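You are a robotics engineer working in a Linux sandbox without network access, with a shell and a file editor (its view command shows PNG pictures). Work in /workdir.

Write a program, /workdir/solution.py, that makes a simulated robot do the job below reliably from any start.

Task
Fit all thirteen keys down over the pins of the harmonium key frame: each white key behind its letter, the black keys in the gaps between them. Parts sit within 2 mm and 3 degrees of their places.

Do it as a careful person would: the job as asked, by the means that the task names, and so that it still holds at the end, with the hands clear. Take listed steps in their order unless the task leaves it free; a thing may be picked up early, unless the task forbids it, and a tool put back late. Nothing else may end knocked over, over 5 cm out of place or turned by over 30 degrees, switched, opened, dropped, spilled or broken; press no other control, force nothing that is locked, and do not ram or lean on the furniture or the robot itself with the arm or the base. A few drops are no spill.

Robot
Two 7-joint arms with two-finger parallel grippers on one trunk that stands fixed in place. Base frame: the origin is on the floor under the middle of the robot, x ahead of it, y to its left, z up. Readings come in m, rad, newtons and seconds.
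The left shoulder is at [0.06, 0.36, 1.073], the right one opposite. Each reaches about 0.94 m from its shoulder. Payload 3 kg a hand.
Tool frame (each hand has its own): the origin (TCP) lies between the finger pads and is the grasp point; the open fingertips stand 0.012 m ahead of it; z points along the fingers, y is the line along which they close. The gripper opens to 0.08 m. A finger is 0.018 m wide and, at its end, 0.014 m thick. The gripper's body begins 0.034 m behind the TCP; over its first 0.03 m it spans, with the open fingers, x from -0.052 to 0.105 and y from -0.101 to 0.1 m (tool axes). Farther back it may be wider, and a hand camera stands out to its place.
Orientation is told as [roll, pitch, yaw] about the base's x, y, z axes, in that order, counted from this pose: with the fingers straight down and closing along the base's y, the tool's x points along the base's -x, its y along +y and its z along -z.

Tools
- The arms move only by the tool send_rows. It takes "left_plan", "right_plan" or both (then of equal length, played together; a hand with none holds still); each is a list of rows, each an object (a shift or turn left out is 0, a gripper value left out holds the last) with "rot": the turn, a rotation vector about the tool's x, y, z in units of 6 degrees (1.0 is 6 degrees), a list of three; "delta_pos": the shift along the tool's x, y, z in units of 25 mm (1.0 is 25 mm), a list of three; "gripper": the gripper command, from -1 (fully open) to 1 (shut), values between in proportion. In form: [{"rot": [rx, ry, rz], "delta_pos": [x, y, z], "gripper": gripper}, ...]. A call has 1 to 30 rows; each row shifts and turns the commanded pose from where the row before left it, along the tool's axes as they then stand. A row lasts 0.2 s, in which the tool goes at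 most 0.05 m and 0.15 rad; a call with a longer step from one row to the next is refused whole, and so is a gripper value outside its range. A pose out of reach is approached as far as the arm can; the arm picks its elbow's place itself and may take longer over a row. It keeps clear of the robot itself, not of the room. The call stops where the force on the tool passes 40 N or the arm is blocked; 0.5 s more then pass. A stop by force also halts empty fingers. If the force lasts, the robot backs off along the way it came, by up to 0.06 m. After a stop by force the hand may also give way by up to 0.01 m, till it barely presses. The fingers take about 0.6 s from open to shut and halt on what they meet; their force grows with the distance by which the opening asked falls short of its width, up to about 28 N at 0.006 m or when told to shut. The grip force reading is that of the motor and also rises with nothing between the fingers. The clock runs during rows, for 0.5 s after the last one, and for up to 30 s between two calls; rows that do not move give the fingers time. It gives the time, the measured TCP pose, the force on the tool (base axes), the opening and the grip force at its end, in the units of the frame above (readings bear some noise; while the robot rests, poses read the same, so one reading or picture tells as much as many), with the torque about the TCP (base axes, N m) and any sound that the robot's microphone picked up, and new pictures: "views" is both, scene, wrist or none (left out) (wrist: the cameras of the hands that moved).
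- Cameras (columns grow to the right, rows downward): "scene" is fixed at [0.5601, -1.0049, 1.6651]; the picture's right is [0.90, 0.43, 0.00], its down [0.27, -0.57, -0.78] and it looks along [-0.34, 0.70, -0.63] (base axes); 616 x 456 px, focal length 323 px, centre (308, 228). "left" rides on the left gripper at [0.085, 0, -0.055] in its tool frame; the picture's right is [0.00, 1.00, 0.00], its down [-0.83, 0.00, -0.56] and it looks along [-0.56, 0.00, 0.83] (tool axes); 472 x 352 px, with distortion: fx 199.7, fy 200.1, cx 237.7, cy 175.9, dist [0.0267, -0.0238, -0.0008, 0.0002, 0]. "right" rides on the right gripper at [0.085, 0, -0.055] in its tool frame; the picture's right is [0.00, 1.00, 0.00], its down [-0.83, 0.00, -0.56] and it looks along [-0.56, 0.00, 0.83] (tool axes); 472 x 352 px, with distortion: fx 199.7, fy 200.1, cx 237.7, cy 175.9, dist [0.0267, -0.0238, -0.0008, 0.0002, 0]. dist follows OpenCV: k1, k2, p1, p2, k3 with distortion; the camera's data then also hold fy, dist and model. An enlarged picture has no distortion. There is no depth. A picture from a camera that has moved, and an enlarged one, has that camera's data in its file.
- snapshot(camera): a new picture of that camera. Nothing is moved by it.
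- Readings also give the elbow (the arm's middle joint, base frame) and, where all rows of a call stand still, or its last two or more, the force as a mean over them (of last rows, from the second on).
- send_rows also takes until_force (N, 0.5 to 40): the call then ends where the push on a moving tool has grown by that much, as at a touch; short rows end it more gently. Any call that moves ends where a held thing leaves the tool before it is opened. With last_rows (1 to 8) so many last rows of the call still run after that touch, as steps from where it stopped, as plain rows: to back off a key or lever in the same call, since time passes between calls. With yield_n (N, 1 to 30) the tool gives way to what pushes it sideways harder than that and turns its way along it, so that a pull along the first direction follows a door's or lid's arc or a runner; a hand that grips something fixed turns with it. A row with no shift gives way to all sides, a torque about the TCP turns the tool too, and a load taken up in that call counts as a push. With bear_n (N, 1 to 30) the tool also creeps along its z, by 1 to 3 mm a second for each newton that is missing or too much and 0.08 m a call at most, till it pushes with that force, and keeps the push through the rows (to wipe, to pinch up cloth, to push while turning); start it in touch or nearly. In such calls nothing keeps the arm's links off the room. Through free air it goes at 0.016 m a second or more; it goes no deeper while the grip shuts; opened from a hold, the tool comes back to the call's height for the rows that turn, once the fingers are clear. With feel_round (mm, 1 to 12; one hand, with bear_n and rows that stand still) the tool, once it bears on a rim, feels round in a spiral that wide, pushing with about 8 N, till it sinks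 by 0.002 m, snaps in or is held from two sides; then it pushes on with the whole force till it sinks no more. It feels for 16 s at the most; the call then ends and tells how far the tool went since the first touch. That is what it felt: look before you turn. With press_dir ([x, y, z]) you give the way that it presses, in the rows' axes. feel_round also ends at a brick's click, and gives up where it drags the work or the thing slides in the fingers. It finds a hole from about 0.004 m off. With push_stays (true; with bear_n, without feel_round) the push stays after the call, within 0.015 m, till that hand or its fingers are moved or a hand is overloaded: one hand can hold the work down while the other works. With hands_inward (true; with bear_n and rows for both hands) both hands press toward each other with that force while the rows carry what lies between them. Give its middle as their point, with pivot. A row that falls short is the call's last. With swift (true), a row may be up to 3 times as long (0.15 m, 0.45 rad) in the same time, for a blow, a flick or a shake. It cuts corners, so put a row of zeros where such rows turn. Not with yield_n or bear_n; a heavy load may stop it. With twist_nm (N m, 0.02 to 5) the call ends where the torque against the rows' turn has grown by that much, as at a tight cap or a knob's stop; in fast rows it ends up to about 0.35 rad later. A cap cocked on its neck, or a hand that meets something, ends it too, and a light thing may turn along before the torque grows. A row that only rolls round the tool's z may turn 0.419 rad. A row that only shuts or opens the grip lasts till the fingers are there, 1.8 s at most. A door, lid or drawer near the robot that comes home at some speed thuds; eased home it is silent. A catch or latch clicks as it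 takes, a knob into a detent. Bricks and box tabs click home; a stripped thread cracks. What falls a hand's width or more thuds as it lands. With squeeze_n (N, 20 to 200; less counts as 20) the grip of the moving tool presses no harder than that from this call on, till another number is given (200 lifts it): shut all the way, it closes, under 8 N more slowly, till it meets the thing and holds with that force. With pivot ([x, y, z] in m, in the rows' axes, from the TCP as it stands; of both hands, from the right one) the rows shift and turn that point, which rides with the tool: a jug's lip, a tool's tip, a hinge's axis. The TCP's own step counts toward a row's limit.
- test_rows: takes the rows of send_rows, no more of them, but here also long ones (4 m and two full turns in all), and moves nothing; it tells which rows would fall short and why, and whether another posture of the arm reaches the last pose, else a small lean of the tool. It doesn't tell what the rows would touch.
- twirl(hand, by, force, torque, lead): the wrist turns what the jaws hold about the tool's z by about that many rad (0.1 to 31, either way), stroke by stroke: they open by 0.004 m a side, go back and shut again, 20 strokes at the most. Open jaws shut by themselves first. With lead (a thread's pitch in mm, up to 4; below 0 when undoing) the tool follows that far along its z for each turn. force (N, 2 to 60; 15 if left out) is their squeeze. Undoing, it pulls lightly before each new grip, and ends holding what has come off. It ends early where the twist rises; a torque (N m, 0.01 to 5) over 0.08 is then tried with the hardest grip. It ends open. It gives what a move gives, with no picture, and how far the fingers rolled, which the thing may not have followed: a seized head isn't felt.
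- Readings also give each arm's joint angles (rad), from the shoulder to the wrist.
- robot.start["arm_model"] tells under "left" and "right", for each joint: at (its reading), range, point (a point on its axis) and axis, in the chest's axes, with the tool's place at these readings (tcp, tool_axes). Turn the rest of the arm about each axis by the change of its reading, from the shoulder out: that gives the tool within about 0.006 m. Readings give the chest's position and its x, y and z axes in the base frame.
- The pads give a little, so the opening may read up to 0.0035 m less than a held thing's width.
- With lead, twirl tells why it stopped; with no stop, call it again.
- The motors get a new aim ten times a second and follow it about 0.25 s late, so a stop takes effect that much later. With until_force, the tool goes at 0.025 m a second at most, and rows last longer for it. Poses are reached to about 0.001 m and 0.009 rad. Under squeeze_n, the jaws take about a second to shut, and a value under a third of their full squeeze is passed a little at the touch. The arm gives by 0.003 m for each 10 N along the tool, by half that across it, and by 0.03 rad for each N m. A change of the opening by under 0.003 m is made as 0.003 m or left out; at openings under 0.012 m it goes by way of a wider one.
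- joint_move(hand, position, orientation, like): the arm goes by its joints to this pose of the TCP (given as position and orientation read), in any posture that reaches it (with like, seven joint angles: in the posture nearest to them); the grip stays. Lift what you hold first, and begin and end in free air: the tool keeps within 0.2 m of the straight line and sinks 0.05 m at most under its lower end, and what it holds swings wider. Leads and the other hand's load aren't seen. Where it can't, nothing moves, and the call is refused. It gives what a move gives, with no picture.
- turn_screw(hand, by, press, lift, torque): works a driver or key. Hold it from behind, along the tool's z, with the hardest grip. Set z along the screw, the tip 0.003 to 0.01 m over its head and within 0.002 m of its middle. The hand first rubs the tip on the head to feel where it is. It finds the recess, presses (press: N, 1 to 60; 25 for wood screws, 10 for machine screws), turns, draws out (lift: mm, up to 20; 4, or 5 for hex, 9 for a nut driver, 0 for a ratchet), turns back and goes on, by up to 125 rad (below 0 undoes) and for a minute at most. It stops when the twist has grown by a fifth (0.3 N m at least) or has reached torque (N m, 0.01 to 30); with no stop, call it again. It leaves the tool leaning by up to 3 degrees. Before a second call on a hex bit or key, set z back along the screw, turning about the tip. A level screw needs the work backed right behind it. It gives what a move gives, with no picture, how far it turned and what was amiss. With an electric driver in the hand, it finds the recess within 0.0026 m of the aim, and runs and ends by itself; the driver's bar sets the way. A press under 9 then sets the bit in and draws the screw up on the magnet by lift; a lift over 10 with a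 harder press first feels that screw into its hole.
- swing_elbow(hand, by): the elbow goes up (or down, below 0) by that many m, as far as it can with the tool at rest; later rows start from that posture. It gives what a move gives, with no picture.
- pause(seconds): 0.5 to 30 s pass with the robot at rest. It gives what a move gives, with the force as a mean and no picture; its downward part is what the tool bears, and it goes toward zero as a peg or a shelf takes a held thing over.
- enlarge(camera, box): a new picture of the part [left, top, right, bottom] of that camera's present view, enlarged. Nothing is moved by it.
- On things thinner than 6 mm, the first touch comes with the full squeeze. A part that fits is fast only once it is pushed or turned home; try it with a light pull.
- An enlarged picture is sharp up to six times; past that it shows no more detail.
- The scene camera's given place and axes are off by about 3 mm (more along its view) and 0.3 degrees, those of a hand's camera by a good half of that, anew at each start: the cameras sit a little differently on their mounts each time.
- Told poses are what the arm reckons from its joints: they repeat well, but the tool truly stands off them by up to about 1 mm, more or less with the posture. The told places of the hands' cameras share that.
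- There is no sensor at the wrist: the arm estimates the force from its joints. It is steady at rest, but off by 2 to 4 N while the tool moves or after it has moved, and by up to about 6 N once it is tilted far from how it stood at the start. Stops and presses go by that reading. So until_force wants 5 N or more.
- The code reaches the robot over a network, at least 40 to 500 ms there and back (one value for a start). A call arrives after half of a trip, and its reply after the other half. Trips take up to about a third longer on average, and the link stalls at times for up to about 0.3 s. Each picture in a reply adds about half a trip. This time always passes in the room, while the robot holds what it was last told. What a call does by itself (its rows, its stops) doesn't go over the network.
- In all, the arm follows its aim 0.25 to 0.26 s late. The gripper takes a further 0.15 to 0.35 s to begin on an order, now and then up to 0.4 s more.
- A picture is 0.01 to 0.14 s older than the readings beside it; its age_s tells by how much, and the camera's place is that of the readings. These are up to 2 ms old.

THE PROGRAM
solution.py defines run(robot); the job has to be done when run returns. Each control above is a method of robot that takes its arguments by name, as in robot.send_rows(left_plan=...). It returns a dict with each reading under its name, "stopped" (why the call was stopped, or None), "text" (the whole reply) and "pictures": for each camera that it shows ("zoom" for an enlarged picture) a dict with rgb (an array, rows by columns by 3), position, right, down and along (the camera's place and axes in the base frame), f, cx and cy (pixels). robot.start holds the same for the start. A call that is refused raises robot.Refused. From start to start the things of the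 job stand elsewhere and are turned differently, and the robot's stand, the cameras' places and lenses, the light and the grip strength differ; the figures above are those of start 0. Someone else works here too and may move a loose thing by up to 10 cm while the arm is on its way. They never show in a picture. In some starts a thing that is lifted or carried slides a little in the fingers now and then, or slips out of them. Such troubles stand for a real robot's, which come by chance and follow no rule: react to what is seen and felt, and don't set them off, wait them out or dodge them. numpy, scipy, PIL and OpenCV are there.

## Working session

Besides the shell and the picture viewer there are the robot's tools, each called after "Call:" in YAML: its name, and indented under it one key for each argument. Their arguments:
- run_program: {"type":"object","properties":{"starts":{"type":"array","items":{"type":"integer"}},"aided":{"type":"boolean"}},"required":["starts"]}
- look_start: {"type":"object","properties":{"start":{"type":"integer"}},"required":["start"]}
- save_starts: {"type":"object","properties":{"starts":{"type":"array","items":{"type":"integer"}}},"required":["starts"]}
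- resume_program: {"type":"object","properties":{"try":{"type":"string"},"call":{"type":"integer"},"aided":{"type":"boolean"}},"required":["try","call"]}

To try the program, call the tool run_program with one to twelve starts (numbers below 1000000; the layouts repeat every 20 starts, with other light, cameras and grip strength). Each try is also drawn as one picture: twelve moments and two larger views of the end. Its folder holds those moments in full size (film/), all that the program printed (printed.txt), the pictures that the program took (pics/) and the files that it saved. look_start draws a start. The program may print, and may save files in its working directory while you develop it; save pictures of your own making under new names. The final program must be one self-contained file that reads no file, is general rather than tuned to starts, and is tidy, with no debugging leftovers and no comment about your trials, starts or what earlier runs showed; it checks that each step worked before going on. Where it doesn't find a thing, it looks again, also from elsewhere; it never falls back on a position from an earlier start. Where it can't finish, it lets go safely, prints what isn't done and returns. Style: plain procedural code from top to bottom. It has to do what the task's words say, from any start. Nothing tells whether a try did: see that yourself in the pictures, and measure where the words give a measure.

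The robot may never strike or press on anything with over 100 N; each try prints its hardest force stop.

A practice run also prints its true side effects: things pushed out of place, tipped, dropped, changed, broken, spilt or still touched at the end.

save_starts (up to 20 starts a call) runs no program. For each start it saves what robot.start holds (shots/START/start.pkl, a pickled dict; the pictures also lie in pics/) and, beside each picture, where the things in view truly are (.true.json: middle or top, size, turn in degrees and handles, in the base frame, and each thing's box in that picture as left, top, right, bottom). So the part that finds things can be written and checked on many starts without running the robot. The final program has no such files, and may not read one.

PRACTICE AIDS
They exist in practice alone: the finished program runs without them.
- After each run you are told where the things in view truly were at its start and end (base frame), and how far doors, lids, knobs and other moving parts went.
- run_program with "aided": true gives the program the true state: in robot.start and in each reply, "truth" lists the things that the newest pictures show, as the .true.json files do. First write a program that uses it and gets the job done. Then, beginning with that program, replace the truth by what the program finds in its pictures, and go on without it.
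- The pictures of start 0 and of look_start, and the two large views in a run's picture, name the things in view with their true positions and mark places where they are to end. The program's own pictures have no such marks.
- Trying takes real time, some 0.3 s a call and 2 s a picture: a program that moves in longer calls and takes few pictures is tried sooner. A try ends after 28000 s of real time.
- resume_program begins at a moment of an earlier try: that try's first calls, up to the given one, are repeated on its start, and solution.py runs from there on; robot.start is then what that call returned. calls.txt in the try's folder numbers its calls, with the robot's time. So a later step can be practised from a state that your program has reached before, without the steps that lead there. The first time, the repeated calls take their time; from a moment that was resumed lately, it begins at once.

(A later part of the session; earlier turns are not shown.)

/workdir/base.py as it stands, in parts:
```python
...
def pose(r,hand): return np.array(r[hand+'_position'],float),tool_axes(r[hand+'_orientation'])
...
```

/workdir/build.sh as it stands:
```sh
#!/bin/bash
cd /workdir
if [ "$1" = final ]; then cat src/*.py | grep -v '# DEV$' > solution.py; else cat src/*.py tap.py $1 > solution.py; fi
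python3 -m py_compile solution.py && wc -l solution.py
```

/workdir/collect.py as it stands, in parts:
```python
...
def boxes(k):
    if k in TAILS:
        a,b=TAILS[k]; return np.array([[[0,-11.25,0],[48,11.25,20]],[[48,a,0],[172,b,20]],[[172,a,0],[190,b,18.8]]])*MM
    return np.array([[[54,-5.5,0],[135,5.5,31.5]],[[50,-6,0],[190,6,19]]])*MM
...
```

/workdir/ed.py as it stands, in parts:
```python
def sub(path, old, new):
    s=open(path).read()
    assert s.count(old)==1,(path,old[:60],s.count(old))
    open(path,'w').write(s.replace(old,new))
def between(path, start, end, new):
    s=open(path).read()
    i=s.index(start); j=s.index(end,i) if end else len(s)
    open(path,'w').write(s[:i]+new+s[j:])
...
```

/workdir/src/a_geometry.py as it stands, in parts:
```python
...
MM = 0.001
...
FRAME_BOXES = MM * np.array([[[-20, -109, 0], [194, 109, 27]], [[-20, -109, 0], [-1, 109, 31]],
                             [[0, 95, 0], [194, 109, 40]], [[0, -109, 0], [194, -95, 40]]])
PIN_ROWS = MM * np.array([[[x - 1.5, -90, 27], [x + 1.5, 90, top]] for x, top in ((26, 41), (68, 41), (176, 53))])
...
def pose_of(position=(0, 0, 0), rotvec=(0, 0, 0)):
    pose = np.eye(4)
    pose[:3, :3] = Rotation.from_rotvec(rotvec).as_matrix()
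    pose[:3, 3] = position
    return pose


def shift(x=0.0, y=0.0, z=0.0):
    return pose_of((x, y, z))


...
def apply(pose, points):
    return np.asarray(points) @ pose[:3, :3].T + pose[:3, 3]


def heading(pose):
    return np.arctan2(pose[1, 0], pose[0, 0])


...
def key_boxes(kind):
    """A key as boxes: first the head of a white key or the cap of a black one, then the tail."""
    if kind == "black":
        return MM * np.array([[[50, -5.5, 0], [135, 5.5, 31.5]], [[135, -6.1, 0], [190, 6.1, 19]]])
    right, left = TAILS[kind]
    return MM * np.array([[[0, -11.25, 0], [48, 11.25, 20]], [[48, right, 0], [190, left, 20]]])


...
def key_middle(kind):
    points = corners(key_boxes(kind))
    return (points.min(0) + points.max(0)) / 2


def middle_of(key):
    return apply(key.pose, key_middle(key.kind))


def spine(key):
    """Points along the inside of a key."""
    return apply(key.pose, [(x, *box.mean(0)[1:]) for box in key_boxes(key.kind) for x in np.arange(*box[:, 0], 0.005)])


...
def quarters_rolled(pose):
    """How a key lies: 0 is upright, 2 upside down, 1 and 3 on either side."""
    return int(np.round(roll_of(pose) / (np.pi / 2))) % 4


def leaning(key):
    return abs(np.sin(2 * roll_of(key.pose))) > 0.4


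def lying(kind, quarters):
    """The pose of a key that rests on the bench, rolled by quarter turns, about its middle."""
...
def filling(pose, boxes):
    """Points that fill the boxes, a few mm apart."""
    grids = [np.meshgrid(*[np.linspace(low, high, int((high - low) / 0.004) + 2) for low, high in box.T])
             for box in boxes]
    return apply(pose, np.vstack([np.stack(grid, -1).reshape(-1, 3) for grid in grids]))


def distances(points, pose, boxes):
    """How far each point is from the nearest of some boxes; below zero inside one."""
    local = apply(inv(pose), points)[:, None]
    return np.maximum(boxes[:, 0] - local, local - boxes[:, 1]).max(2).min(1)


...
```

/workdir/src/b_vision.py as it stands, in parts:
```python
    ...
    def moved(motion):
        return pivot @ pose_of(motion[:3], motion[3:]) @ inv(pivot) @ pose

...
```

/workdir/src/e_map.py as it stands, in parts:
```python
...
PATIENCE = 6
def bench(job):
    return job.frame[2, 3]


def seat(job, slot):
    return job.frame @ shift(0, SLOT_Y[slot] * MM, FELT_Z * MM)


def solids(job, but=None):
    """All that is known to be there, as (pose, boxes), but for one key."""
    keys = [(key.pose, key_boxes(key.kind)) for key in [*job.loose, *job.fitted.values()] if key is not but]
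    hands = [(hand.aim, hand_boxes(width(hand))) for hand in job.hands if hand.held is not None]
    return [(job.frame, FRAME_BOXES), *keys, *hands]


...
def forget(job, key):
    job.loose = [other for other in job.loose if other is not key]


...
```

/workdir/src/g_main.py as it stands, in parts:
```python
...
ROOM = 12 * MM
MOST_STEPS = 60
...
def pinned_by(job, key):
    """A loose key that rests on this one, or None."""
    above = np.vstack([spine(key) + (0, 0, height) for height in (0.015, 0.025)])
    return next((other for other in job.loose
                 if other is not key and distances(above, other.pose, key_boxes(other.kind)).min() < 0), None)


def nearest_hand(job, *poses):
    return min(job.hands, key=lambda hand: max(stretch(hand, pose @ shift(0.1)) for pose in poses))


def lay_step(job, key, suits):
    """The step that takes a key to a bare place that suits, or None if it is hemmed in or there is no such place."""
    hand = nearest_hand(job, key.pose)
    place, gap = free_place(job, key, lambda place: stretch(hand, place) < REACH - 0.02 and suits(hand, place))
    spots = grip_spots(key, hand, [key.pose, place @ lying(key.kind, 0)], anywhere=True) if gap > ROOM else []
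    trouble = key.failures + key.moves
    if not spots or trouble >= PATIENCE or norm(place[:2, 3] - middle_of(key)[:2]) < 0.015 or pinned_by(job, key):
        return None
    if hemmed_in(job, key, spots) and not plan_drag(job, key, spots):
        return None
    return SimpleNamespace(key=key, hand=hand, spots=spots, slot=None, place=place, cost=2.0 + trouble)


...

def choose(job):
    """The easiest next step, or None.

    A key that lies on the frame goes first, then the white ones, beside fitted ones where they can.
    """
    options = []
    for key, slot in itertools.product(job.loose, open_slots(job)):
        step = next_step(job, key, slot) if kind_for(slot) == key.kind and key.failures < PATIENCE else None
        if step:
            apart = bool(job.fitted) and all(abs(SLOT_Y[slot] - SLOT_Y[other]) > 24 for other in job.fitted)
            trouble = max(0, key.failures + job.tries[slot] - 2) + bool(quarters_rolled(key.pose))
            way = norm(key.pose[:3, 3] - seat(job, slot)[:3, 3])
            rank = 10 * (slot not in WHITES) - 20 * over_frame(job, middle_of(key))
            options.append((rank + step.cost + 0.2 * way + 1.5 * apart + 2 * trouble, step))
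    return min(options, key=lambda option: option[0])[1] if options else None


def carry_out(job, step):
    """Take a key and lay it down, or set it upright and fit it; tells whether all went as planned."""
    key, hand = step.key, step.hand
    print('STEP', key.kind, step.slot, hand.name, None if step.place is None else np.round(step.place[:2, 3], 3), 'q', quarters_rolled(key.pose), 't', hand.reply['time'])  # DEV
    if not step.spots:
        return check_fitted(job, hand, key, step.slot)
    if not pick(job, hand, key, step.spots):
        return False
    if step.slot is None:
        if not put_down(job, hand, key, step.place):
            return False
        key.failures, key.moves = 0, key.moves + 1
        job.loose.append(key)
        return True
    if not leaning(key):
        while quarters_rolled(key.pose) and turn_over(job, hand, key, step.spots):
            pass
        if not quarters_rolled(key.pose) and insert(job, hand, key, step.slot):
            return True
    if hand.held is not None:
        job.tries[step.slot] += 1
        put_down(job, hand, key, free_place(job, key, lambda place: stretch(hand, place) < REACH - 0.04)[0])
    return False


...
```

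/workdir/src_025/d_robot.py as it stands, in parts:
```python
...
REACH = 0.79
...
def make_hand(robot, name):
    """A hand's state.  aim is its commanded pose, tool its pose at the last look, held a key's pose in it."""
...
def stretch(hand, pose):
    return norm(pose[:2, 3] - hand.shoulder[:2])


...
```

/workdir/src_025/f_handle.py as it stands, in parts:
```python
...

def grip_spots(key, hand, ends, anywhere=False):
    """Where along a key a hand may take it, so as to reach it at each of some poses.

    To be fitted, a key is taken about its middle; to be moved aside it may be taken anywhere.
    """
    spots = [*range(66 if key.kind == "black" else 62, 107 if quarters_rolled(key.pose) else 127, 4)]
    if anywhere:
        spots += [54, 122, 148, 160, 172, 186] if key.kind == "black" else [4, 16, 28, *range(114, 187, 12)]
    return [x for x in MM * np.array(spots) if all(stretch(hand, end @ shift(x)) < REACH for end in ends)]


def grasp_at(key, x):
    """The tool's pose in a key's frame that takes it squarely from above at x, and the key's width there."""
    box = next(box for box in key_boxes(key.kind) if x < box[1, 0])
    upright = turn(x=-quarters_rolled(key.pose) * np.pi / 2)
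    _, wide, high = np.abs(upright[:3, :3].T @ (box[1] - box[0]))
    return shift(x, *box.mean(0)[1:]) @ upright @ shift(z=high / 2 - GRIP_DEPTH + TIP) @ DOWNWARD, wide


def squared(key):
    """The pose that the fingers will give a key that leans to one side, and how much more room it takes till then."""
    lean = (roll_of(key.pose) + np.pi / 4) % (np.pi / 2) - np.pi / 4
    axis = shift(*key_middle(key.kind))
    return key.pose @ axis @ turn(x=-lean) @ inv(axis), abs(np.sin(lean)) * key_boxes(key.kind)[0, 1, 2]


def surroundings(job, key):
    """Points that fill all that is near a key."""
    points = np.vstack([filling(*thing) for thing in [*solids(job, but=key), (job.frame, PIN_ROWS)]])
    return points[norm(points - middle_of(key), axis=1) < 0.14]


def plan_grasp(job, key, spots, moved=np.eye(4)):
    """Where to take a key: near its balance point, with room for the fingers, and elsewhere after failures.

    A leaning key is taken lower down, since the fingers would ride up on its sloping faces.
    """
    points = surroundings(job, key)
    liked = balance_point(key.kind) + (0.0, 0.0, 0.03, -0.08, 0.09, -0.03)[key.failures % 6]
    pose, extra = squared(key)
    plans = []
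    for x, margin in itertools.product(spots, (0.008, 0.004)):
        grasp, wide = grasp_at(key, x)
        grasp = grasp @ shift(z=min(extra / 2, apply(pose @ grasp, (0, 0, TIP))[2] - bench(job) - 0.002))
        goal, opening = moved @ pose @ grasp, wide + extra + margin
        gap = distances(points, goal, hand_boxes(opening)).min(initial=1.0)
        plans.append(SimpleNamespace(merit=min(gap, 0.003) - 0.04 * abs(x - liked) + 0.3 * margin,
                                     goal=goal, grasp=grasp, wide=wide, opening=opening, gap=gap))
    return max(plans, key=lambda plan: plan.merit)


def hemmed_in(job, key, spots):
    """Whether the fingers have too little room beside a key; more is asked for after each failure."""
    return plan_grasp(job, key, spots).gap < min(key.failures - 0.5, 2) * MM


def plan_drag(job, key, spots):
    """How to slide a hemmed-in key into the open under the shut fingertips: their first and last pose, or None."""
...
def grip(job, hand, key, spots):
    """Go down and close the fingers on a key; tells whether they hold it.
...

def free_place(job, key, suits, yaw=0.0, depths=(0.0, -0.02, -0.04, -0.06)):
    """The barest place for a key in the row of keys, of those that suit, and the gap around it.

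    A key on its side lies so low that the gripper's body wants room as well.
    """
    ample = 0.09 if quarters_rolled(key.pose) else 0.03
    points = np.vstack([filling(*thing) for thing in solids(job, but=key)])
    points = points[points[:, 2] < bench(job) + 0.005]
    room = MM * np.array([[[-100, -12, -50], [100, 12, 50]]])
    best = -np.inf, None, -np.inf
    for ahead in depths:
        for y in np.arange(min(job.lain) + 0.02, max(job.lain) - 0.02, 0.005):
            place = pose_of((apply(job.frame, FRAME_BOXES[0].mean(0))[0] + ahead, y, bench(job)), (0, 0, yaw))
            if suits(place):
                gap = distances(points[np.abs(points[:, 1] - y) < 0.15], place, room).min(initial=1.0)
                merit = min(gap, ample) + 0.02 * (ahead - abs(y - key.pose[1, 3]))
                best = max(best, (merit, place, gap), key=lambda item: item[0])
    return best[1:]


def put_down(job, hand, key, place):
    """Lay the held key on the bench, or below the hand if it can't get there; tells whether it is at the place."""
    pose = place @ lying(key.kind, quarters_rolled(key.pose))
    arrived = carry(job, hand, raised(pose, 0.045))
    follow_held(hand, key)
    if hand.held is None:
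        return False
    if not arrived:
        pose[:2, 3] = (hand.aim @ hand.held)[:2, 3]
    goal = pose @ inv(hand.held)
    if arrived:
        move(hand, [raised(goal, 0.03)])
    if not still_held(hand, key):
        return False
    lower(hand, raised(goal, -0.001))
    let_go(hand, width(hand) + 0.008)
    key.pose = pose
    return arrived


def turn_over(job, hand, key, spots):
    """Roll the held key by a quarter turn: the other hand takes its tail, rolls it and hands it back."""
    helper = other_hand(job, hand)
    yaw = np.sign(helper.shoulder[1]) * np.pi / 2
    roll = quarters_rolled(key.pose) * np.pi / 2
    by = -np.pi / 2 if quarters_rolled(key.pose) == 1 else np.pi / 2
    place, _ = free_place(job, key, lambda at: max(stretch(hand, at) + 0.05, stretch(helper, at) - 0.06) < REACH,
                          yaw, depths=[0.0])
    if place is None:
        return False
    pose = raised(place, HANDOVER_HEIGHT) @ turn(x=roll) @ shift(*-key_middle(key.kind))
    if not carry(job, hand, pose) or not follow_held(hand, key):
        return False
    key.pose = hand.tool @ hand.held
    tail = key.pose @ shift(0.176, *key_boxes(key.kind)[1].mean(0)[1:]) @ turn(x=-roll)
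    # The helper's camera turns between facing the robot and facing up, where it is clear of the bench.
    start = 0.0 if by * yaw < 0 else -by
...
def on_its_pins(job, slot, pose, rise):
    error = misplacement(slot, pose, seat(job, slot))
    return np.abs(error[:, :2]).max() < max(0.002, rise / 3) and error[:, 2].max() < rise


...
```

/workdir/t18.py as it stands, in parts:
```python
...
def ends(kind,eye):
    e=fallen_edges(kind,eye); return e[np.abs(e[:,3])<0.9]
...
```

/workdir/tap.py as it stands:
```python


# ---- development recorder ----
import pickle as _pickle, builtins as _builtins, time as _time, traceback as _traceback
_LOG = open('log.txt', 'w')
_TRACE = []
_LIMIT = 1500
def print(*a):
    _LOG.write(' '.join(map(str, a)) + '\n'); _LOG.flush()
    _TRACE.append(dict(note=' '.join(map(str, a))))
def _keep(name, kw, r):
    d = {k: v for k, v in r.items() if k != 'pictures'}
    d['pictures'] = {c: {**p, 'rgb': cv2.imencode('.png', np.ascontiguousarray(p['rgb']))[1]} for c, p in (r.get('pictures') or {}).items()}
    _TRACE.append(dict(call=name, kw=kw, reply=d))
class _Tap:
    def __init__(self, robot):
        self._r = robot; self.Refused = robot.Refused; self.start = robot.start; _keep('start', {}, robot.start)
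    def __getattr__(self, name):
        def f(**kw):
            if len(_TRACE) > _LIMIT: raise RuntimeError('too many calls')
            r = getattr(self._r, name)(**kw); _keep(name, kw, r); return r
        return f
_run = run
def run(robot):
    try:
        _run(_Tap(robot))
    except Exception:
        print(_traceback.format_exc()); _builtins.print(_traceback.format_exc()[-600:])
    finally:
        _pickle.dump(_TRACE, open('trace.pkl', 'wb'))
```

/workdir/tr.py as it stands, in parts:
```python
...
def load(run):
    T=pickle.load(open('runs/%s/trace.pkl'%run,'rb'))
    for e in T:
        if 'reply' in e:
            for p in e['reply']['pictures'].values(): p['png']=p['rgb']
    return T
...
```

```bash
cd /workdir && nproc && cat ed.py && cat > plansim.py <<'E'
"""offline check of the planner: ideal execution on the true layouts with noise and shoves"""
import sys,json,glob,pickle,time,numpy as np
from multiprocessing import Pool
SRC=sys.argv[1]
code=''.join(open(f).read() for f in sorted(glob.glob(SRC+'/*.py')))
S={}; exec('\n'.join(l for l in code.split('\n') if not l.endswith('# DEV')),S); globals().update({k:v for k,v in S.items() if not k.startswith('__')})
NAME={'low c':'low C','high c':'high C'}
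def layout(s):
    th={}
    for f in glob.glob('shots/%d/pics/*.true.json'%s):
        d=json.load(open(f)); d=d if isinstance(d,list) else d.get('things',d)
        for t in d:
            if 'centre' in t: th[(t['name'],tuple(t['centre']))]=t
    return list(th.values())
def sim(arg):
    s,seed,shoves=arg
    rng=np.random.default_rng(seed*100+s)
    st=pickle.load(open('shots/%d/start.pkl'%s,'rb'))
    rob=SimpleNamespace(start=st)
    job=SimpleNamespace(hands=[make_hand(rob,'left'),make_hand(rob,'right')],frame=None,loose=[],fitted={},lain=[],failed=[],tries=Counter())
    for h in job.hands: h.shoulder=h.shoulder+np.r_[rng.normal(0,0.004,2),0]
    nz=lambda: pose_of(np.r_[rng.normal(0,0.001,2),rng.normal(0,0.0004)],(0,0,rng.normal(0,0.004)))
    for t in layout(s):
        n=t['name']; yaw=np.radians(t.get('yaw',0)+90)
        if 'frame' in n: job.frame=pose_of((*t['centre'][:2],0.8),(0,0,yaw))@nz()@shift(-0.087)
        elif n.startswith('white') or n=='black key':
            k='black' if n=='black key' else NAME.get(n[6:-4],n[6:-4].upper())
            job.loose.append(SimpleNamespace(kind=k,pose=pose_of((*t['centre'][:2],0.8),(0,0,yaw))@nz()@lying(k,0),moves=0,failures=0))
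    job.lain=[middle_of(k)[1] for k in job.loose]
    log=[]
    def shove(key):
        for _ in range(50):
            a=rng.uniform(0,6.28); d=rng.uniform(0.02,0.1); m=middle_of(key)
            p=pose_of((m[0]+d*np.cos(a),m[1]+d*np.sin(a),0.8),(0,0,heading(key.pose)+rng.normal(0,0.1)))@lying(key.kind,rng.choice([0,0,0,1,3]) if shoves>2 else 0)
            pts=filling(p,key_boxes(key.kind)); fx=apply(job.frame,(0.087,0,0))[0]
            if all(distances(pts,*th).min()>0.001 for th in solids(job,but=key)) and min(job.lain)-0.02<m[1]+d*np.sin(a) and fx-0.1<pts[:,0].mean()<fx+0.12:
                key.pose=p; log.append('shove %s %s q%d'%(key.kind,np.round(middle_of(key)[:2],3),quarters_rolled(p))); return
    when=set(rng.choice(13,shoves,replace=False)); t0=time.process_time(); worst=0; n=0
    for n in range(MOST_STEPS):
        t1=time.process_time(); step=choose(job); worst=max(worst,time.process_time()-t1)
        if step is None: break
        key=step.key
        if n in when: shove(key); continue
        hem=hemmed_in(job,key,step.spots); plan=plan_grasp(job,key,step.spots)
        stroke=plan_drag(job,key,step.spots) if hem else None
        log.append('%s %s %s %s x%.0f gap %.1f %s'%(key.kind,step.slot,step.hand.name,None if step.place is None else np.round(step.place[:2,3],3),plan.grasp[0,3]*1000,plan.gap*1000,'drag' if stroke else ''))
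        if stroke or plan.gap<-0.0025:
            job.failed.append((key.kind,middle_of(key)))
            if stroke: key.pose=stroke[1]@inv(stroke[0])@key.pose@nz()
            key.failures=sum(k==key.kind and norm(p-middle_of(key))<0.015 for k,p in job.failed); key.moves=0
            if key.failures>=PATIENCE: forget(job,key)
        elif step.slot is None:
            key.pose=step.place@nz()@lying(key.kind,quarters_rolled(key.pose)); key.failures=0; key.moves+=1
        else:
            forget(job,key); job.fitted[step.slot]=key; key.pose=seat(job,step.slot)
    return arg,len(job.fitted),n,round(worst,1),log
if __name__=='__main__':
    shoves=int(sys.argv[2]); seeds=range(int(sys.argv[3])); lays=eval(sys.argv[4]) if len(sys.argv)>4 else range(20)
    with Pool() as P: R=P.map(sim,[(s,k,shoves) for s in lays for k in seeds],1)
    pickle.dump(R,open('plansim.pkl','wb'))
    print('done',sum(r[1]==13 for r in R),'of',len(R),'mean steps',np.mean([r[2] for r in R]).round(2),'max steps',max(r[2] for r in R),'worst choose',max(r[3] for r in R))
    print('failed',[r[0] for r in R if r[1]<13][:40])
    print('long',[(r[0],r[2]) for r in R if r[1]==13 and r[2]>18+2*shoves][:20])
E
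export OMP_NUM_THREADS=1 OPENBLAS_NUM_THREADS=1; time python3 plansim.py src_025 0 4
```

```text
2

def sub(path, old, new):
    s=open(path).read()
    assert s.count(old)==1,(path,old[:60],s.count(old))
    open(path,'w').write(s.replace(old,new))
def between(path, start, end, new):
    s=open(path).read()
    i=s.index(start); j=s.index(end,i) if end else len(s)
    open(path,'w').write(s[:i]+new+s[j:])
A,B,C,D,E,F,G=['/workdir/src/%s.py'%n for n in 'a_geometry b_vision c_detect d_robot e_map f_handle g_main'.split()]
Still running in the background as job /tmp/bash_jobs.1000/13b2329f5a70 (pid 10150).
```

```bash
cd /workdir && kill -- -$(cat /tmp/bash_jobs.1000/13b2329f5a70/pid); export OMP_NUM_THREADS=1 OPENBLAS_NUM_THREADS=1; cat > t27.py <<'E'
import sys; sys.argv=['x','src']
exec(open('plansim.py').read().split("if __name__")[0])
import cProfile,pstats
pr=cProfile.Profile(); pr.enable()
for a in [(0,0,0),(12,0,0)]:
    r=sim(a); print(r[:4]); print('\n'.join(r[4]))
pr.disable(); pstats.Stats(pr).sort_stats('cumtime').print_stats(14)
E
timeout 500 python3 t27.py | cut -c1-150
```

```text
((0, 0, 0), 13, 13, 1.6)
A A right None x82 gap 6.7 
B B right None x82 gap 6.7 
G G left None x82 gap 5.2 
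F F left None x82 gap 19.5 
E E left None x82 gap 4.2 
D D right None x82 gap 18.3 
low C low C right None x82 gap 7.5 
high C high C left None x90 gap -0.5 
black A# right None x102 gap 15.7 
black C# left None x102 gap 38.1 
black G# right None x102 gap 1000.0 
black D# left None x102 gap 15.5 
black F# left None x102 gap 1000.0 
((12, 0, 0), 13, 16, 2.5)
A A right None x82 gap 3.6 
B B right None x86 gap 3.0 
G G left None x82 gap 5.3 
F F left None x82 gap 32.7 
E E left None x82 gap -0.5 
D D right None x82 gap 18.2 
low C low C right None x82 gap 13.0 
high C None left [0.681 0.097] x114 gap 3.5 
high C None left [0.721 0.097] x28 gap 3.5 
high C high C right None x86 gap -0.9 drag
high C high C right None x82 gap 1.8 
black A# right None x102 gap 22.6 
black C# left None x102 gap 22.4 
black G# right None x102 gap 1000.0 
black D# left None x102 gap 37.9 
black F# left None x98 gap 1000.0 
         3768646 function calls (3768168 primitive calls) in 36.169 seconds

   Ordered by: cumulative time
   List reduced from 319 to 14 due to restriction <14>

   ncalls  tottime  percall  cumtime  percall filename:lineno(function)
        2    0.005    0.002   36.169   18.084 <string>:15(sim)
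      416    0.245    0.001   34.169    0.082 <string>:939(plan_grasp)
    16696   10.566    0.001   30.374    0.002 <string>:156(distances)
      382    0.015    0.000   29.647    0.078 <string>:958(hemmed_in)
       31    0.018    0.001   28.058    0.905 <string>:1344(choose)
      355    0.009    0.000   27.970    0.079 <string>:1304(next_step)
    96185   19.004    0.000   19.004    0.000 {method 'reduce' of 'numpy.ufunc' objects}
    18318    0.026    0.000   15.729    0.001 {method 'max' of 'numpy.ndarray' objects}
    34345    0.035    0.000    2.950    0.000 {method 'min' of 'numpy.ndarray' objects}
12456/12002    0.010    0.000    2.761    0.000 {built-in method builtins.next}
       13    0.000    0.000    2.631    0.202 <string>:1291(lay_step)
      417    0.202    0.000    2.242    0.005 <string>:933(surroundings)
```

```bash
cd /workdir && python3 - <<'E'
exec(open('ed.py').read())
sub(A,'''    local = apply(inv(pose), points)[:, None]
    return np.maximum(boxes[:, 0] - local, local - boxes[:, 1]).max(2).min(1)
''','''    local = apply(inv(pose), points).T.copy()
    return np.maximum(boxes[:, 0, :, None] - local, local - boxes[:, 1, :, None]).max(1).min(0)
''')
E
cp -r src src_025f; export OMP_NUM_THREADS=1 OPENBLAS_NUM_THREADS=1; timeout 500 python3 t27.py | cut -c1-150 | tail -22; time timeout 400 python3 plansim.py src_025f 0 4
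```

```text
         3785342 function calls (3784864 primitive calls) in 9.036 seconds

   Ordered by: cumulative time
   List reduced from 319 to 14 due to restriction <14>

   ncalls  tottime  percall  cumtime  percall filename:lineno(function)
        2    0.004    0.002    9.036    4.518 <string>:15(sim)
      416    0.156    0.000    7.673    0.018 <string>:939(plan_grasp)
       31    0.016    0.001    6.904    0.223 <string>:1344(choose)
      355    0.008    0.000    6.842    0.019 <string>:1304(next_step)
      382    0.011    0.000    6.461    0.017 <string>:958(hemmed_in)
    16696    2.759    0.000    4.270    0.000 <string>:156(distances)
      417    0.197    0.000    2.162    0.005 <string>:933(surroundings)
     6007    0.143    0.000    1.470    0.000 <string>:149(filling)
12456/12002    0.006    0.000    1.075    0.000 {built-in method builtins.next}
    45188    0.984    0.000    0.999    0.000 <string>:64(apply)
       13    0.000    0.000    0.987    0.076 <string>:1291(lay_step)
    12075    0.214    0.000    0.936    0.000 <string>:918(grasp_at)
    96185    0.904    0.000    0.904    0.000 {method 'reduce' of 'numpy.ufunc' objects}
    78445    0.543    0.000    0.714    0.000 <string>:44(pose_of)


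done 78 of 80 mean steps 13.74 max steps 20 worst choose 1.1
failed [(12, 1, 0), (12, 2, 0)]
long [((12, 3, 0), 20)]
real	2m41.852s
user	4m18.715s
sys	1m0.378s
```

```bash
cd /workdir && python3 - <<'E'
exec(open('ed.py').read())
between(F,'def grip_spots','def grasp_at','''def grip_spots(key, hand, ends, anywhere=False):
    """Where along a key a hand may take it, so as to reach it at each of some poses.

    To be fitted, a key is taken about its middle; to be moved aside it may be taken anywhere.  If it
    lies the wrong way round, the camera would stand out toward the things behind it, but for a grip far back.
    """
    spots = [*range(66 if key.kind == "black" else 62, 107 if quarters_rolled(key.pose) else 127, 4)]
    if anywhere:
        spots += [54, 122, 148, 160, 172, 186] if key.kind == "black" else [4, 16, 28, *range(114, 187, 12)]
    least = key_middle(key.kind)[0] if ends[0][0, 0] < -0.5 else 0.0
    return [x for x in MM * np.array(spots) if x > least and all(stretch(hand, end @ shift(x)) < REACH for end in ends)]


''')
sub(F,'''def surroundings(job, key):
    """Points that fill all that is near a key."""
    points = np.vstack([filling(*thing) for thing in [*solids(job, but=key), (job.frame, PIN_ROWS)]])
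    return points[norm(points - middle_of(key), axis=1) < 0.14]
''','''def surroundings(job, key, moved=np.eye(4)):
    """Points that fill all that is near a key, or would be if it were moved."""
    points = np.vstack([filling(*thing) for thing in [*solids(job, but=key), (job.frame, PIN_ROWS)]])
    return points[norm(points - apply(moved, middle_of(key)), axis=1) < 0.14]
''')
sub(F,'''    points = surroundings(job, key)
    liked =''','''    points = surroundings(job, key, moved)
    liked =''')
between(F,'def free_place','def put_down','''def free_place(job, key, suits, least_gap=-np.inf, yaw=0.0, depths=(0.0, -0.02, -0.04, -0.06)):
    """The barest place for a key in the row of keys, of those that suit, or None.

    A key on its side lies so low that the gripper's body wants room as well.
    """
    ample = 0.09 if quarters_rolled(key.pose) else 0.03
    points = np.vstack([filling(*thing) for thing in solids(job, but=key)])
    points = points[points[:, 2] < bench(job) + 0.005]
    room = MM * np.array([[[-100, -12, -50], [100, 12, 50]]])
    options = []
    for ahead, y in itertools.product(depths, np.arange(min(job.lain) + 0.02, max(job.lain) - 0.02, 0.005)):
        place = pose_of((apply(job.frame, FRAME_BOXES[0].mean(0))[0] + ahead, y, bench(job)), (0, 0, yaw))
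        gap = distances(points[np.abs(points[:, 1] - y) < 0.15], place, room).min(initial=1.0)
        if gap > least_gap:
            options.append((min(gap, ample) + 0.02 * (ahead - abs(y - key.pose[1, 3])), place))
    return next((place for _, place in sorted(options, key=lambda option: -option[0]) if suits(place)), None)


''')
sub(F,'''    place, _ = free_place(job, key, lambda at: max(stretch(hand, at) + 0.05, stretch(helper, at) - 0.06) < REACH,
                          yaw, depths=[0.0])
''','''    place = free_place(job, key, lambda at: max(stretch(hand, at) + 0.05, stretch(helper, at) - 0.06) < REACH,
                       yaw=yaw, depths=[0.0])
''')
sub(G,"stretch(hand, place) < REACH - 0.04)[0])","stretch(hand, place) < REACH - 0.04))")
between(G,'def lay_step','def choose','''def lay_step(job, key, suits=lambda place: True):
    """The step that takes a key to a bare place that suits, or None if it is hemmed in or there is no such place."""
    hand, trouble = nearest_hand(job, key.pose), key.failures + key.moves
    place = free_place(job, key, lambda place: stretch(hand, place) < REACH - 0.02 and suits(place), ROOM)
    if place is None or trouble >= PATIENCE or norm(place[:2, 3] - middle_of(key)[:2]) < 0.015 or pinned_by(job, key):
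        return None
    spots = grip_spots(key, hand, [key.pose, place @ lying(key.kind, 0)], anywhere=True)
    if not spots or hemmed_in(job, key, spots) and not plan_drag(job, key, spots):
        return None
    return SimpleNamespace(key=key, hand=hand, spots=spots, slot=None, place=place, cost=2.0 + trouble)


def next_step(job, key, slot):
    """What to do next to get a key to a slot, or None.

    Where no hand reaches both, the key is laid down between the hands first.  A key
    that is hemmed in is drawn out by an end, or else the key in its way is moved.
    One that has dropped onto its pins is only checked: that step has no spots to grip.
    """
    def shared(place):
        return max(stretch(hand, place) for hand in job.hands) < REACH - 0.02

    def outlying(place):
        return max(stretch(hand, place) for hand in job.hands) > REACH + 0.02

    def handy(place):
        there = place @ lying(key.kind, quarters_rolled(key.pose))
        hand = nearest_hand(job, there, target)
        spots = grip_spots(key, hand, [there, target]) if stretch(hand, place) < REACH - 0.02 else []
        return spots and plan_grasp(job, key, spots, there @ inv(squared(key)[0])).gap > 2 * MM

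    target, others = seat(job, slot), [other for other in job.loose if other is not key]
    hand = nearest_hand(job, key.pose, target)
    spots = grip_spots(key, hand, [key.pose, target], anywhere=leaning(key))
    if pinned_by(job, key):
        return lay_step(job, pinned_by(job, key))
    if on_its_pins(job, slot, key.pose, 0.011) and key.failures < 2:
        return SimpleNamespace(key=key, hand=hand, spots=[], slot=slot, place=None, cost=0.0)
    if not any(grip_spots(key, hand, [target]) for hand in job.hands):
        return None
    step = SimpleNamespace(key=key, hand=hand, spots=spots, slot=slot, place=None,
                           cost=max(stretch(hand, end) for end in (key.pose, target)))
    if spots and key.failures < 3 and not leaning(key) and not hemmed_in(job, key, spots):
        return step
    step.cost += 3
    moves = [(other,) for other in others if distances(spine(other), key.pose, key_boxes(key.kind)).min() < 0.03]
    if not spots:
        moves = [(other, outlying) for other in others if not outlying(other.pose @ shift(0.1))] + [(key, shared), *moves]
    return next(filter(None, (lay_step(job, *move) for move in [(key, handy), *moves])), step if spots else None)


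''')
E
export OMP_NUM_THREADS=1 OPENBLAS_NUM_THREADS=1; time timeout 560 python3 plansim.py src 0 8 "[2,3,5,12,14,16,19]"; python3 - <<'E'
import pickle
for r in pickle.load(open('plansim.pkl','rb')):
    if r[0][1]==1: print(r[:4]); print('\n'.join('   '+l for l in r[4] if 'None left' in l or 'None right' in l or 'drag' in l or 'x12' in l))
E
```

```text
done 56 of 56 mean steps 14.27 max steps 18 worst choose 2.1
failed []
long []
((2, 1, 0), 13, 18, 1.9)
   black None right [ 0.72  -0.505] x102 gap 4.5 
   F None left [0.72 0.  ] x98 gap 38.3 
   E None left [0.72  0.005] x82 gap 10.1 
   black None left [0.68  0.095] x102 gap 37.4 
   black None left [0.66 0.12] x102 gap 1000.0 
((3, 1, 0), 13, 13, 0.3)

((5, 1, 0), 13, 14, 0.9)
   G None left [0.648 0.146] x82 gap -1.7 drag
((12, 1, 0), 13, 14, 1.2)
   high C None left [0.658 0.107] x114 gap 3.3 
((14, 1, 0), 13, 15, 1.4)
   A None right [ 0.69  -0.304] x82 gap -0.9 drag
   A None right [ 0.69  -0.304] x28 gap 7.4 
   black F# left None x122 gap 1000.0 
((16, 1, 0), 13, 14, 1.0)
   A None right [ 0.616 -0.295] x98 gap -0.8 drag
((19, 1, 0), 13, 14, 0.7)
   black None left [0.639 0.14 ] x102 gap 1000.0 
real	3m27.723s
user	5m28.413s
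sys	1m21.737s
```

```bash
cd /workdir && ./build.sh && cp -r src src_027 && export OMP_NUM_THREADS=1 OPENBLAS_NUM_THREADS=1; (python3 plansim.py src_027 2 6 > ps2.txt; cp plansim.pkl ps2.pkl; python3 plansim.py src_027 4 4 > ps4.txt; cp plansim.pkl ps4.pkl) > /dev/null 2>&1 &
```

```text
1485 solution.py
```

Call:
run_program:
  starts: [212,216,214,202,207]
  aided: true

```text
start 212: the program ran to its end; ended at 572 s after 284 calls; force stops 0; side effects: none; picture: runs/027_start212/film.png
truly, at the start (base frame, m): harmonium key frame middle [0.719, -0.05, 0.826], turned -90.0 degrees; white low c key middle [0.726, -0.298, 0.81], turned -90.0 degrees; black key middle [0.743, 0.149, 0.816], turned -85.0 degrees; white d key middle [0.719, -0.454, 0.81], turned -95.0 degrees; black key middle [0.66, -0.249, 0.816], turned -78.0 degrees; white e key middle [0.714, 0.284, 0.81], turned -92.0 degrees; white f key middle [0.82, 0.396, 0.81], turned -86.0 degrees; black key middle [0.696, 0.339, 0.816], turned -85.0 degrees; white g key middle [0.784, 0.104, 0.81], turned -88.0 degrees; black key middle [0.735, -0.391, 0.816], turned -93.0 degrees; white a key middle [0.714, -0.199, 0.81], turned -90.0 degrees; black key middle [0.746, 0.247, 0.816], turned -90.0 degrees; white b key middle [0.728, -0.345, 0.81], turned -88.0 degrees; white high c key middle [0.753, 0.208, 0.81], turned -94.0 degrees
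truly, at the end (base frame, m): harmonium key frame middle [0.719, -0.05, 0.826], turned -90.0 degrees; white low c key middle [0.727, 0.032, 0.837], turned -90.0 degrees; black key middle [0.752, 0.023, 0.843], turned -90.0 degrees; white d key middle [0.727, 0.009, 0.837], turned -90.0 degrees; black key middle [0.752, -0.101, 0.843], turned -90.0 degrees; white e key middle [0.727, -0.014, 0.837], turned -90.0 degrees; white f key middle [0.727, -0.038, 0.837], turned -90.0 degrees; black key middle [0.752, -0.046, 0.843], turned -90.0 degrees; white g key middle [0.727, -0.062, 0.837], turned -90.0 degrees; black key middle [0.752, -0.073, 0.843], turned -90.0 degrees; white a key middle [0.728, -0.085, 0.837], turned -90.0 degrees; black key middle [0.752, -0.006, 0.843], turned -90.0 degrees; white b key middle [0.727, -0.109, 0.837], turned -90.0 degrees; white high c key middle [0.727, -0.132, 0.837], turned -90.0 degrees
truly, parts that move: music box lid turns from 0 (shut) to 100 (open) degrees: -0 at the start, -0 to -0 on the way, -0 at the end; lighter trigger slides from 0 (shut) to 3 (open) mm: -0 at the start, -0 to -0 on the way, -0 at the end; typewriter stop key slides from 0 (shut) to 12 (open) mm: -0 at the start, -0 to -0 on the way, -0 at the end; typewriter comma key slides from 0 (shut) to 12 (open) mm: -0 at the start, -0 to -0 on the way, -0 at the end; typewriter space bar slides from 0 (shut) to 10 (open) mm: -0 at the start, -0 to -0 on the way, -0 at the end; typewriter M key slides from 0 (shut) to 12 (open) mm: -0 at the start, -0 to -0 on the way, -0 at the end; music box crank turns from 0 (shut) to 360 (open) degrees: -0 at the start, -0 to -0 on the way, -0 at the end; typewriter V key slides from 0 (shut) to 12 (open) mm: -0 at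 the start, -0 to -0 on the way, -0 at the end

start 216: the program ran to its end; ended at 664 s after 315 calls; force stops 0; side effects: none; picture: runs/027_start216/film.png
truly, at the start (base frame, m): harmonium key frame middle [0.616, -0.007, 0.826], turned -88.0 degrees; white low c key middle [0.601, -0.243, 0.81], turned -94.0 degrees; black key middle [0.69, 0.193, 0.816], turned -90.0 degrees; white d key middle [0.621, -0.399, 0.81], turned -87.0 degrees; black key middle [0.617, -0.198, 0.816], turned -93.0 degrees; white e key middle [0.63, 0.34, 0.81], turned -87.0 degrees; white f key middle [0.705, 0.46, 0.81], turned -90.0 degrees; black key middle [0.581, 0.424, 0.816], turned -92.0 degrees; white g key middle [0.61, 0.147, 0.81], turned -97.0 degrees; black key middle [0.661, -0.349, 0.816], turned -90.0 degrees; white a key middle [0.646, -0.15, 0.81], turned 93.0 degrees; black key middle [0.69, 0.293, 0.816], turned -85.0 degrees; white b key middle [0.61, -0.307, 0.81], turned -87.0 degrees; white high c key middle [0.587, 0.246, 0.81], turned -94.0 degrees; music box lid middle [0.867, 0.045, 0.882], turned to -0.0 degrees (shut 0.0, open 100.0); typewriter stop key middle [0.882, 0.308, 0.848], slid to -0.0 (shut 0.0, open 0.012)
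truly, at the end (base frame, m): harmonium key frame middle [0.616, -0.007, 0.826], turned -88.0 degrees; white low c key middle [0.622, 0.075, 0.837], turned -88.0 degrees; black key middle [0.647, 0.067, 0.843], turned -88.0 degrees; white d key middle [0.622, 0.052, 0.837], turned -88.0 degrees; black key middle [0.651, -0.057, 0.843], turned -88.0 degrees; white e key middle [0.623, 0.029, 0.837], turned -88.0 degrees; white f key middle [0.623, 0.005, 0.837], turned -88.0 degrees; black key middle [0.649, -0.002, 0.843], turned -88.0 degrees; white g key middle [0.625, -0.018, 0.837], turned -88.0 degrees; black key middle [0.65, -0.03, 0.843], turned -88.0 degrees; white a key middle [0.625, -0.042, 0.837], turned -88.0 degrees; black key middle [0.648, 0.038, 0.843], turned -88.0 degrees; white b key middle [0.627, -0.066, 0.837], turned -88.0 degrees; white high c key middle [0.627, -0.089, 0.837], turned -88.0 degrees; lighter trigger middle [0.775, -0.302, 0.83], slid to -0.0 (shut 0.0, open 0.003)
truly, parts that move: music box lid turns from 0 (shut) to 100 (open) degrees: -0 at the start, -0 to -0 on the way, -0 at the end; typewriter stop key slides from 0 (shut) to 12 (open) mm: -0 at the start, -0 to -0 on the way, -0 at the end; lighter trigger slides from 0 (shut) to 3 (open) mm: -0 at the start, -0 to -0 on the way, -0 at the end; typewriter space bar slides from 0 (shut) to 10 (open) mm: -0 at the start, -0 to -0 on the way, -0 at the end; typewriter M key slides from 0 (shut) to 12 (open) mm: -0 at the start, -0 to -0 on the way, -0 at the end; music box crank turns from 0 (shut) to 360 (open) degrees: -0 at the start, -0 to -0 on the way, -0 at the end; typewriter comma key slides from 0 (shut) to 12 (open) mm: -0 at the start, -0 to -0 on the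 way, -0 at the end; typewriter C key slides from 0 (shut) to 12 (open) mm: -0 at the start, -0 to -0 on the way, -0 at the end

start 214: the program ran to its end; ended at 656 s after 289 calls; force stops 0; side effects: none; picture: runs/027_start214/film.png
truly, at the start (base frame, m): harmonium key frame middle [0.689, -0.006, 0.826], turned -90.0 degrees; white low c key middle [0.676, -0.248, 0.81], turned -90.0 degrees; black key middle [0.747, 0.212, 0.816], turned -96.0 degrees; white d key middle [0.669, -0.403, 0.81], turned -84.0 degrees; black key middle [0.713, -0.189, 0.816], turned -96.0 degrees; white e key middle [0.676, 0.346, 0.81], turned -89.0 degrees; white f key middle [0.684, 0.458, 0.81], turned -83.0 degrees; black key middle [0.683, 0.396, 0.816], turned -103.0 degrees; white g key middle [0.746, 0.152, 0.81], turned -91.0 degrees; black key middle [0.685, -0.352, 0.816], turned -89.0 degrees; white a key middle [0.666, -0.145, 0.81], turned -89.0 degrees; black key middle [0.682, 0.309, 0.816], turned 89.0 degrees; white b key middle [0.644, -0.304, 0.81], turned -97.0 degrees; white high c key middle [0.662, 0.265, 0.81], turned -93.0 degrees; lighter trigger middle [0.825, -0.302, 0.83], slid to -0.0 (shut 0.0, open 0.003); long gas lighter middle [0.825, -0.334, 0.812], turned -90.0 degrees
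truly, at the end (base frame, m): harmonium key frame middle [0.689, -0.006, 0.826], turned -90.0 degrees; white low c key middle [0.696, 0.076, 0.837], turned -90.0 degrees; black key middle [0.722, 0.067, 0.843], turned -90.0 degrees; white d key middle [0.696, 0.052, 0.837], turned -90.0 degrees; black key middle [0.722, -0.057, 0.843], turned -90.0 degrees; white e key middle [0.697, 0.03, 0.837], turned -90.0 degrees; white f key middle [0.697, 0.006, 0.837], turned -90.0 degrees; black key middle [0.721, 0.039, 0.843], turned -90.0 degrees; white g key middle [0.697, -0.018, 0.837], turned -90.0 degrees; black key middle [0.722, -0.029, 0.843], turned -90.0 degrees; white a key middle [0.697, -0.042, 0.837], turned -90.0 degrees; black key middle [0.722, -0.002, 0.843], turned -89.0 degrees; white b key middle [0.697, -0.065, 0.837], turned -89.0 degrees; white high c key middle [0.697, -0.088, 0.837], turned -90.0 degrees
truly, parts that move: lighter trigger slides from 0 (shut) to 3 (open) mm: -0 at the start, -0 to -0 on the way, -0 at the end; music box lid turns from 0 (shut) to 100 (open) degrees: -0 at the start, -0 to -0 on the way, -0 at the end; typewriter stop key slides from 0 (shut) to 12 (open) mm: -0 at the start, -0 to -0 on the way, -0 at the end; typewriter space bar slides from 0 (shut) to 10 (open) mm: -0 at the start, -0 to -0 on the way, -0 at the end; typewriter M key slides from 0 (shut) to 12 (open) mm: -0 at the start, -0 to -0 on the way, -0 at the end; music box crank turns from 0 (shut) to 360 (open) degrees: -0 at the start, -0 to -0 on the way, -0 at the end; typewriter comma key slides from 0 (shut) to 12 (open) mm: -0 at the start, -0 to -0 on the way, -0 at the end; typewriter C key slides from 0 (shut) to 12 (open) mm: -0 at the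 start, -0 to -0 on the way, -0 at the end

start 202: the program ran to its end; ended at 832 s after 380 calls; force stops 0; side effects: none; picture: runs/027_start202/film.png
truly, at the start (base frame, m): harmonium key frame middle [0.721, -0.149, 0.826], turned -90.0 degrees; white low c key middle [0.693, -0.4, 0.81], turned -86.0 degrees; black key middle [0.75, 0.049, 0.816], turned -90.0 degrees; white d key middle [0.705, -0.554, 0.81], turned -87.0 degrees; black key middle [0.711, -0.343, 0.816], turned -87.0 degrees; white e key middle [0.736, 0.205, 0.81], turned -91.0 degrees; white f key middle [0.697, 0.309, 0.81], turned 84.0 degrees; black key middle [0.818, 0.245, 0.816], turned -88.0 degrees; white g key middle [0.775, 0.009, 0.81], turned -86.0 degrees; black key middle [0.759, -0.493, 0.816], turned -91.0 degrees; white a key middle [0.704, -0.293, 0.81], turned -90.0 degrees; black key middle [0.77, 0.145, 0.816], turned -70.0 degrees; white b key middle [0.73, -0.452, 0.81], turned -87.0 degrees; white high c key middle [0.719, 0.087, 0.81], turned -91.0 degrees
truly, at the end (base frame, m): harmonium key frame middle [0.721, -0.149, 0.826], turned -90.0 degrees; white low c key middle [0.729, -0.067, 0.837], turned -90.0 degrees; black key middle [0.754, -0.076, 0.843], turned -90.0 degrees; white d key middle [0.728, -0.09, 0.837], turned -90.0 degrees; black key middle [0.754, -0.2, 0.843], turned -90.0 degrees; white e key middle [0.728, -0.113, 0.837], turned -90.0 degrees; white f key middle [0.729, -0.137, 0.837], turned -90.0 degrees; black key middle [0.754, -0.145, 0.843], turned -90.0 degrees; white g key middle [0.729, -0.161, 0.837], turned -90.0 degrees; black key middle [0.754, -0.172, 0.843], turned -90.0 degrees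; white a key middle [0.729, -0.184, 0.837], turned -90.0 degrees; black key middle [0.754, -0.105, 0.843], turned -90.0 degrees; white b key middle [0.729, -0.208, 0.837], turned -90.0 degrees; white high c key middle [0.729, -0.231, 0.837], turned -90.0 degrees
truly, parts that move: music box lid turns from 0 (shut) to 100 (open) degrees: -0 at the start, -0 to -0 on the way, -0 at the end; lighter trigger slides from 0 (shut) to 3 (open) mm: -0 at the start, -0 to -0 on the way, -0 at the end; typewriter stop key slides from 0 (shut) to 12 (open) mm: -0 at the start, -0 to -0 on the way, -0 at the end; typewriter comma key slides from 0 (shut) to 12 (open) mm: -0 at the start, -0 to -0 on the way, -0 at the end; typewriter space bar slides from 0 (shut) to 10 (open) mm: -0 at the start, -0 to -0 on the way, -0 at the end; typewriter M key slides from 0 (shut) to 12 (open) mm: -0 at the start, -0 to -0 on the way, -0 at the end; typewriter X key slides from 0 (shut) to 12 (open) mm: -0 at the start, -0 to -0 on the way, -0 at the end; music box crank turns from 0 (shut) to 360 (open) degrees: -0 at the start, -0 to -0 on the way, -0 at the end

start 207: the program ran to its end; ended at 789 s after 311 calls; force stops 0; side effects: none; picture: runs/027_start207/film.png
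truly, at the start (base frame, m): harmonium key frame middle [0.627, -0.007, 0.826], turned -87.0 degrees; white low c key middle [0.615, -0.237, 0.81], turned -92.0 degrees; black key middle [0.702, 0.196, 0.816], turned -94.0 degrees; white d key middle [0.626, -0.412, 0.81], turned 106.0 degrees; black key middle [0.649, -0.201, 0.816], turned -91.0 degrees; white e key middle [0.608, 0.343, 0.81], turned -97.0 degrees; white f key middle [0.697, 0.471, 0.81], turned -103.0 degrees; black key middle [0.713, 0.406, 0.816], turned -88.0 degrees; white g key middle [0.618, 0.151, 0.81], turned -93.0 degrees; black key middle [0.648, -0.351, 0.816], turned -90.0 degrees; white a key middle [0.625, -0.159, 0.81], turned -90.0 degrees; black key middle [0.646, 0.297, 0.816], turned -90.0 degrees; white b key middle [0.62, -0.31, 0.81], turned -89.0 degrees; white high c key middle [0.624, 0.26, 0.81], turned -90.0 degrees; lighter trigger middle [0.775, -0.302, 0.83], slid to -0.0 (shut 0.0, open 0.003); long gas lighter middle [0.775, -0.334, 0.812], turned -90.0 degrees
truly, at the end (base frame, m): harmonium key frame middle [0.627, -0.007, 0.826], turned -87.0 degrees; white low c key middle [0.63, 0.076, 0.837], turned -87.0 degrees; black key middle [0.657, 0.069, 0.843], turned -87.0 degrees; white d key middle [0.631, 0.053, 0.837], turned -87.0 degrees; black key middle [0.663, -0.055, 0.843], turned -86.0 degrees; white e key middle [0.633, 0.029, 0.837], turned -86.0 degrees; white f key middle [0.635, 0.006, 0.837], turned -87.0 degrees; black key middle [0.66, -0.001, 0.843], turned -87.0 degrees; white g key middle [0.636, -0.018, 0.837], turned -87.0 degrees; black key middle [0.662, -0.029, 0.843], turned -87.0 degrees; white a key middle [0.637, -0.042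, 0.837], turned -87.0 degrees; black key middle [0.658, 0.039, 0.843], turned -87.0 degrees; white b key middle [0.639, -0.065, 0.837], turned -87.0 degrees; white high c key middle [0.64, -0.089, 0.837], turned -87.0 degrees; lighter trigger middle [0.775, -0.302, 0.83], slid to -0.0 (shut 0.0, open 0.003)
truly, parts that move: lighter trigger slides from 0 (shut) to 3 (open) mm: -0 at the start, -0 to -0 on the way, -0 at the end; music box lid turns from 0 (shut) to 100 (open) degrees: -0 at the start, -0 to -0 on the way, -0 at the end; typewriter stop key slides from 0 (shut) to 12 (open) mm: -0 at the start, -0 to -0 on the way, -0 at the end; typewriter space bar slides from 0 (shut) to 10 (open) mm: -0 at the start, -0 to -0 on the way, -0 at the end; typewriter M key slides from 0 (shut) to 12 (open) mm: -0 at the start, -0 to -0 on the way, -0 at the end; typewriter X key slides from 0 (shut) to 12 (open) mm: -0 at the start, -0 to -0 on the way, -0 at the end; music box crank turns from 0 (shut) to 360 (open) degrees: -0 at the start, -0 to -0 on the way, -0 at the end; typewriter comma key slides from 0 (shut) to 12 (open) mm: -0 at the start, -0 to -0 on the way, -0 at the end
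```

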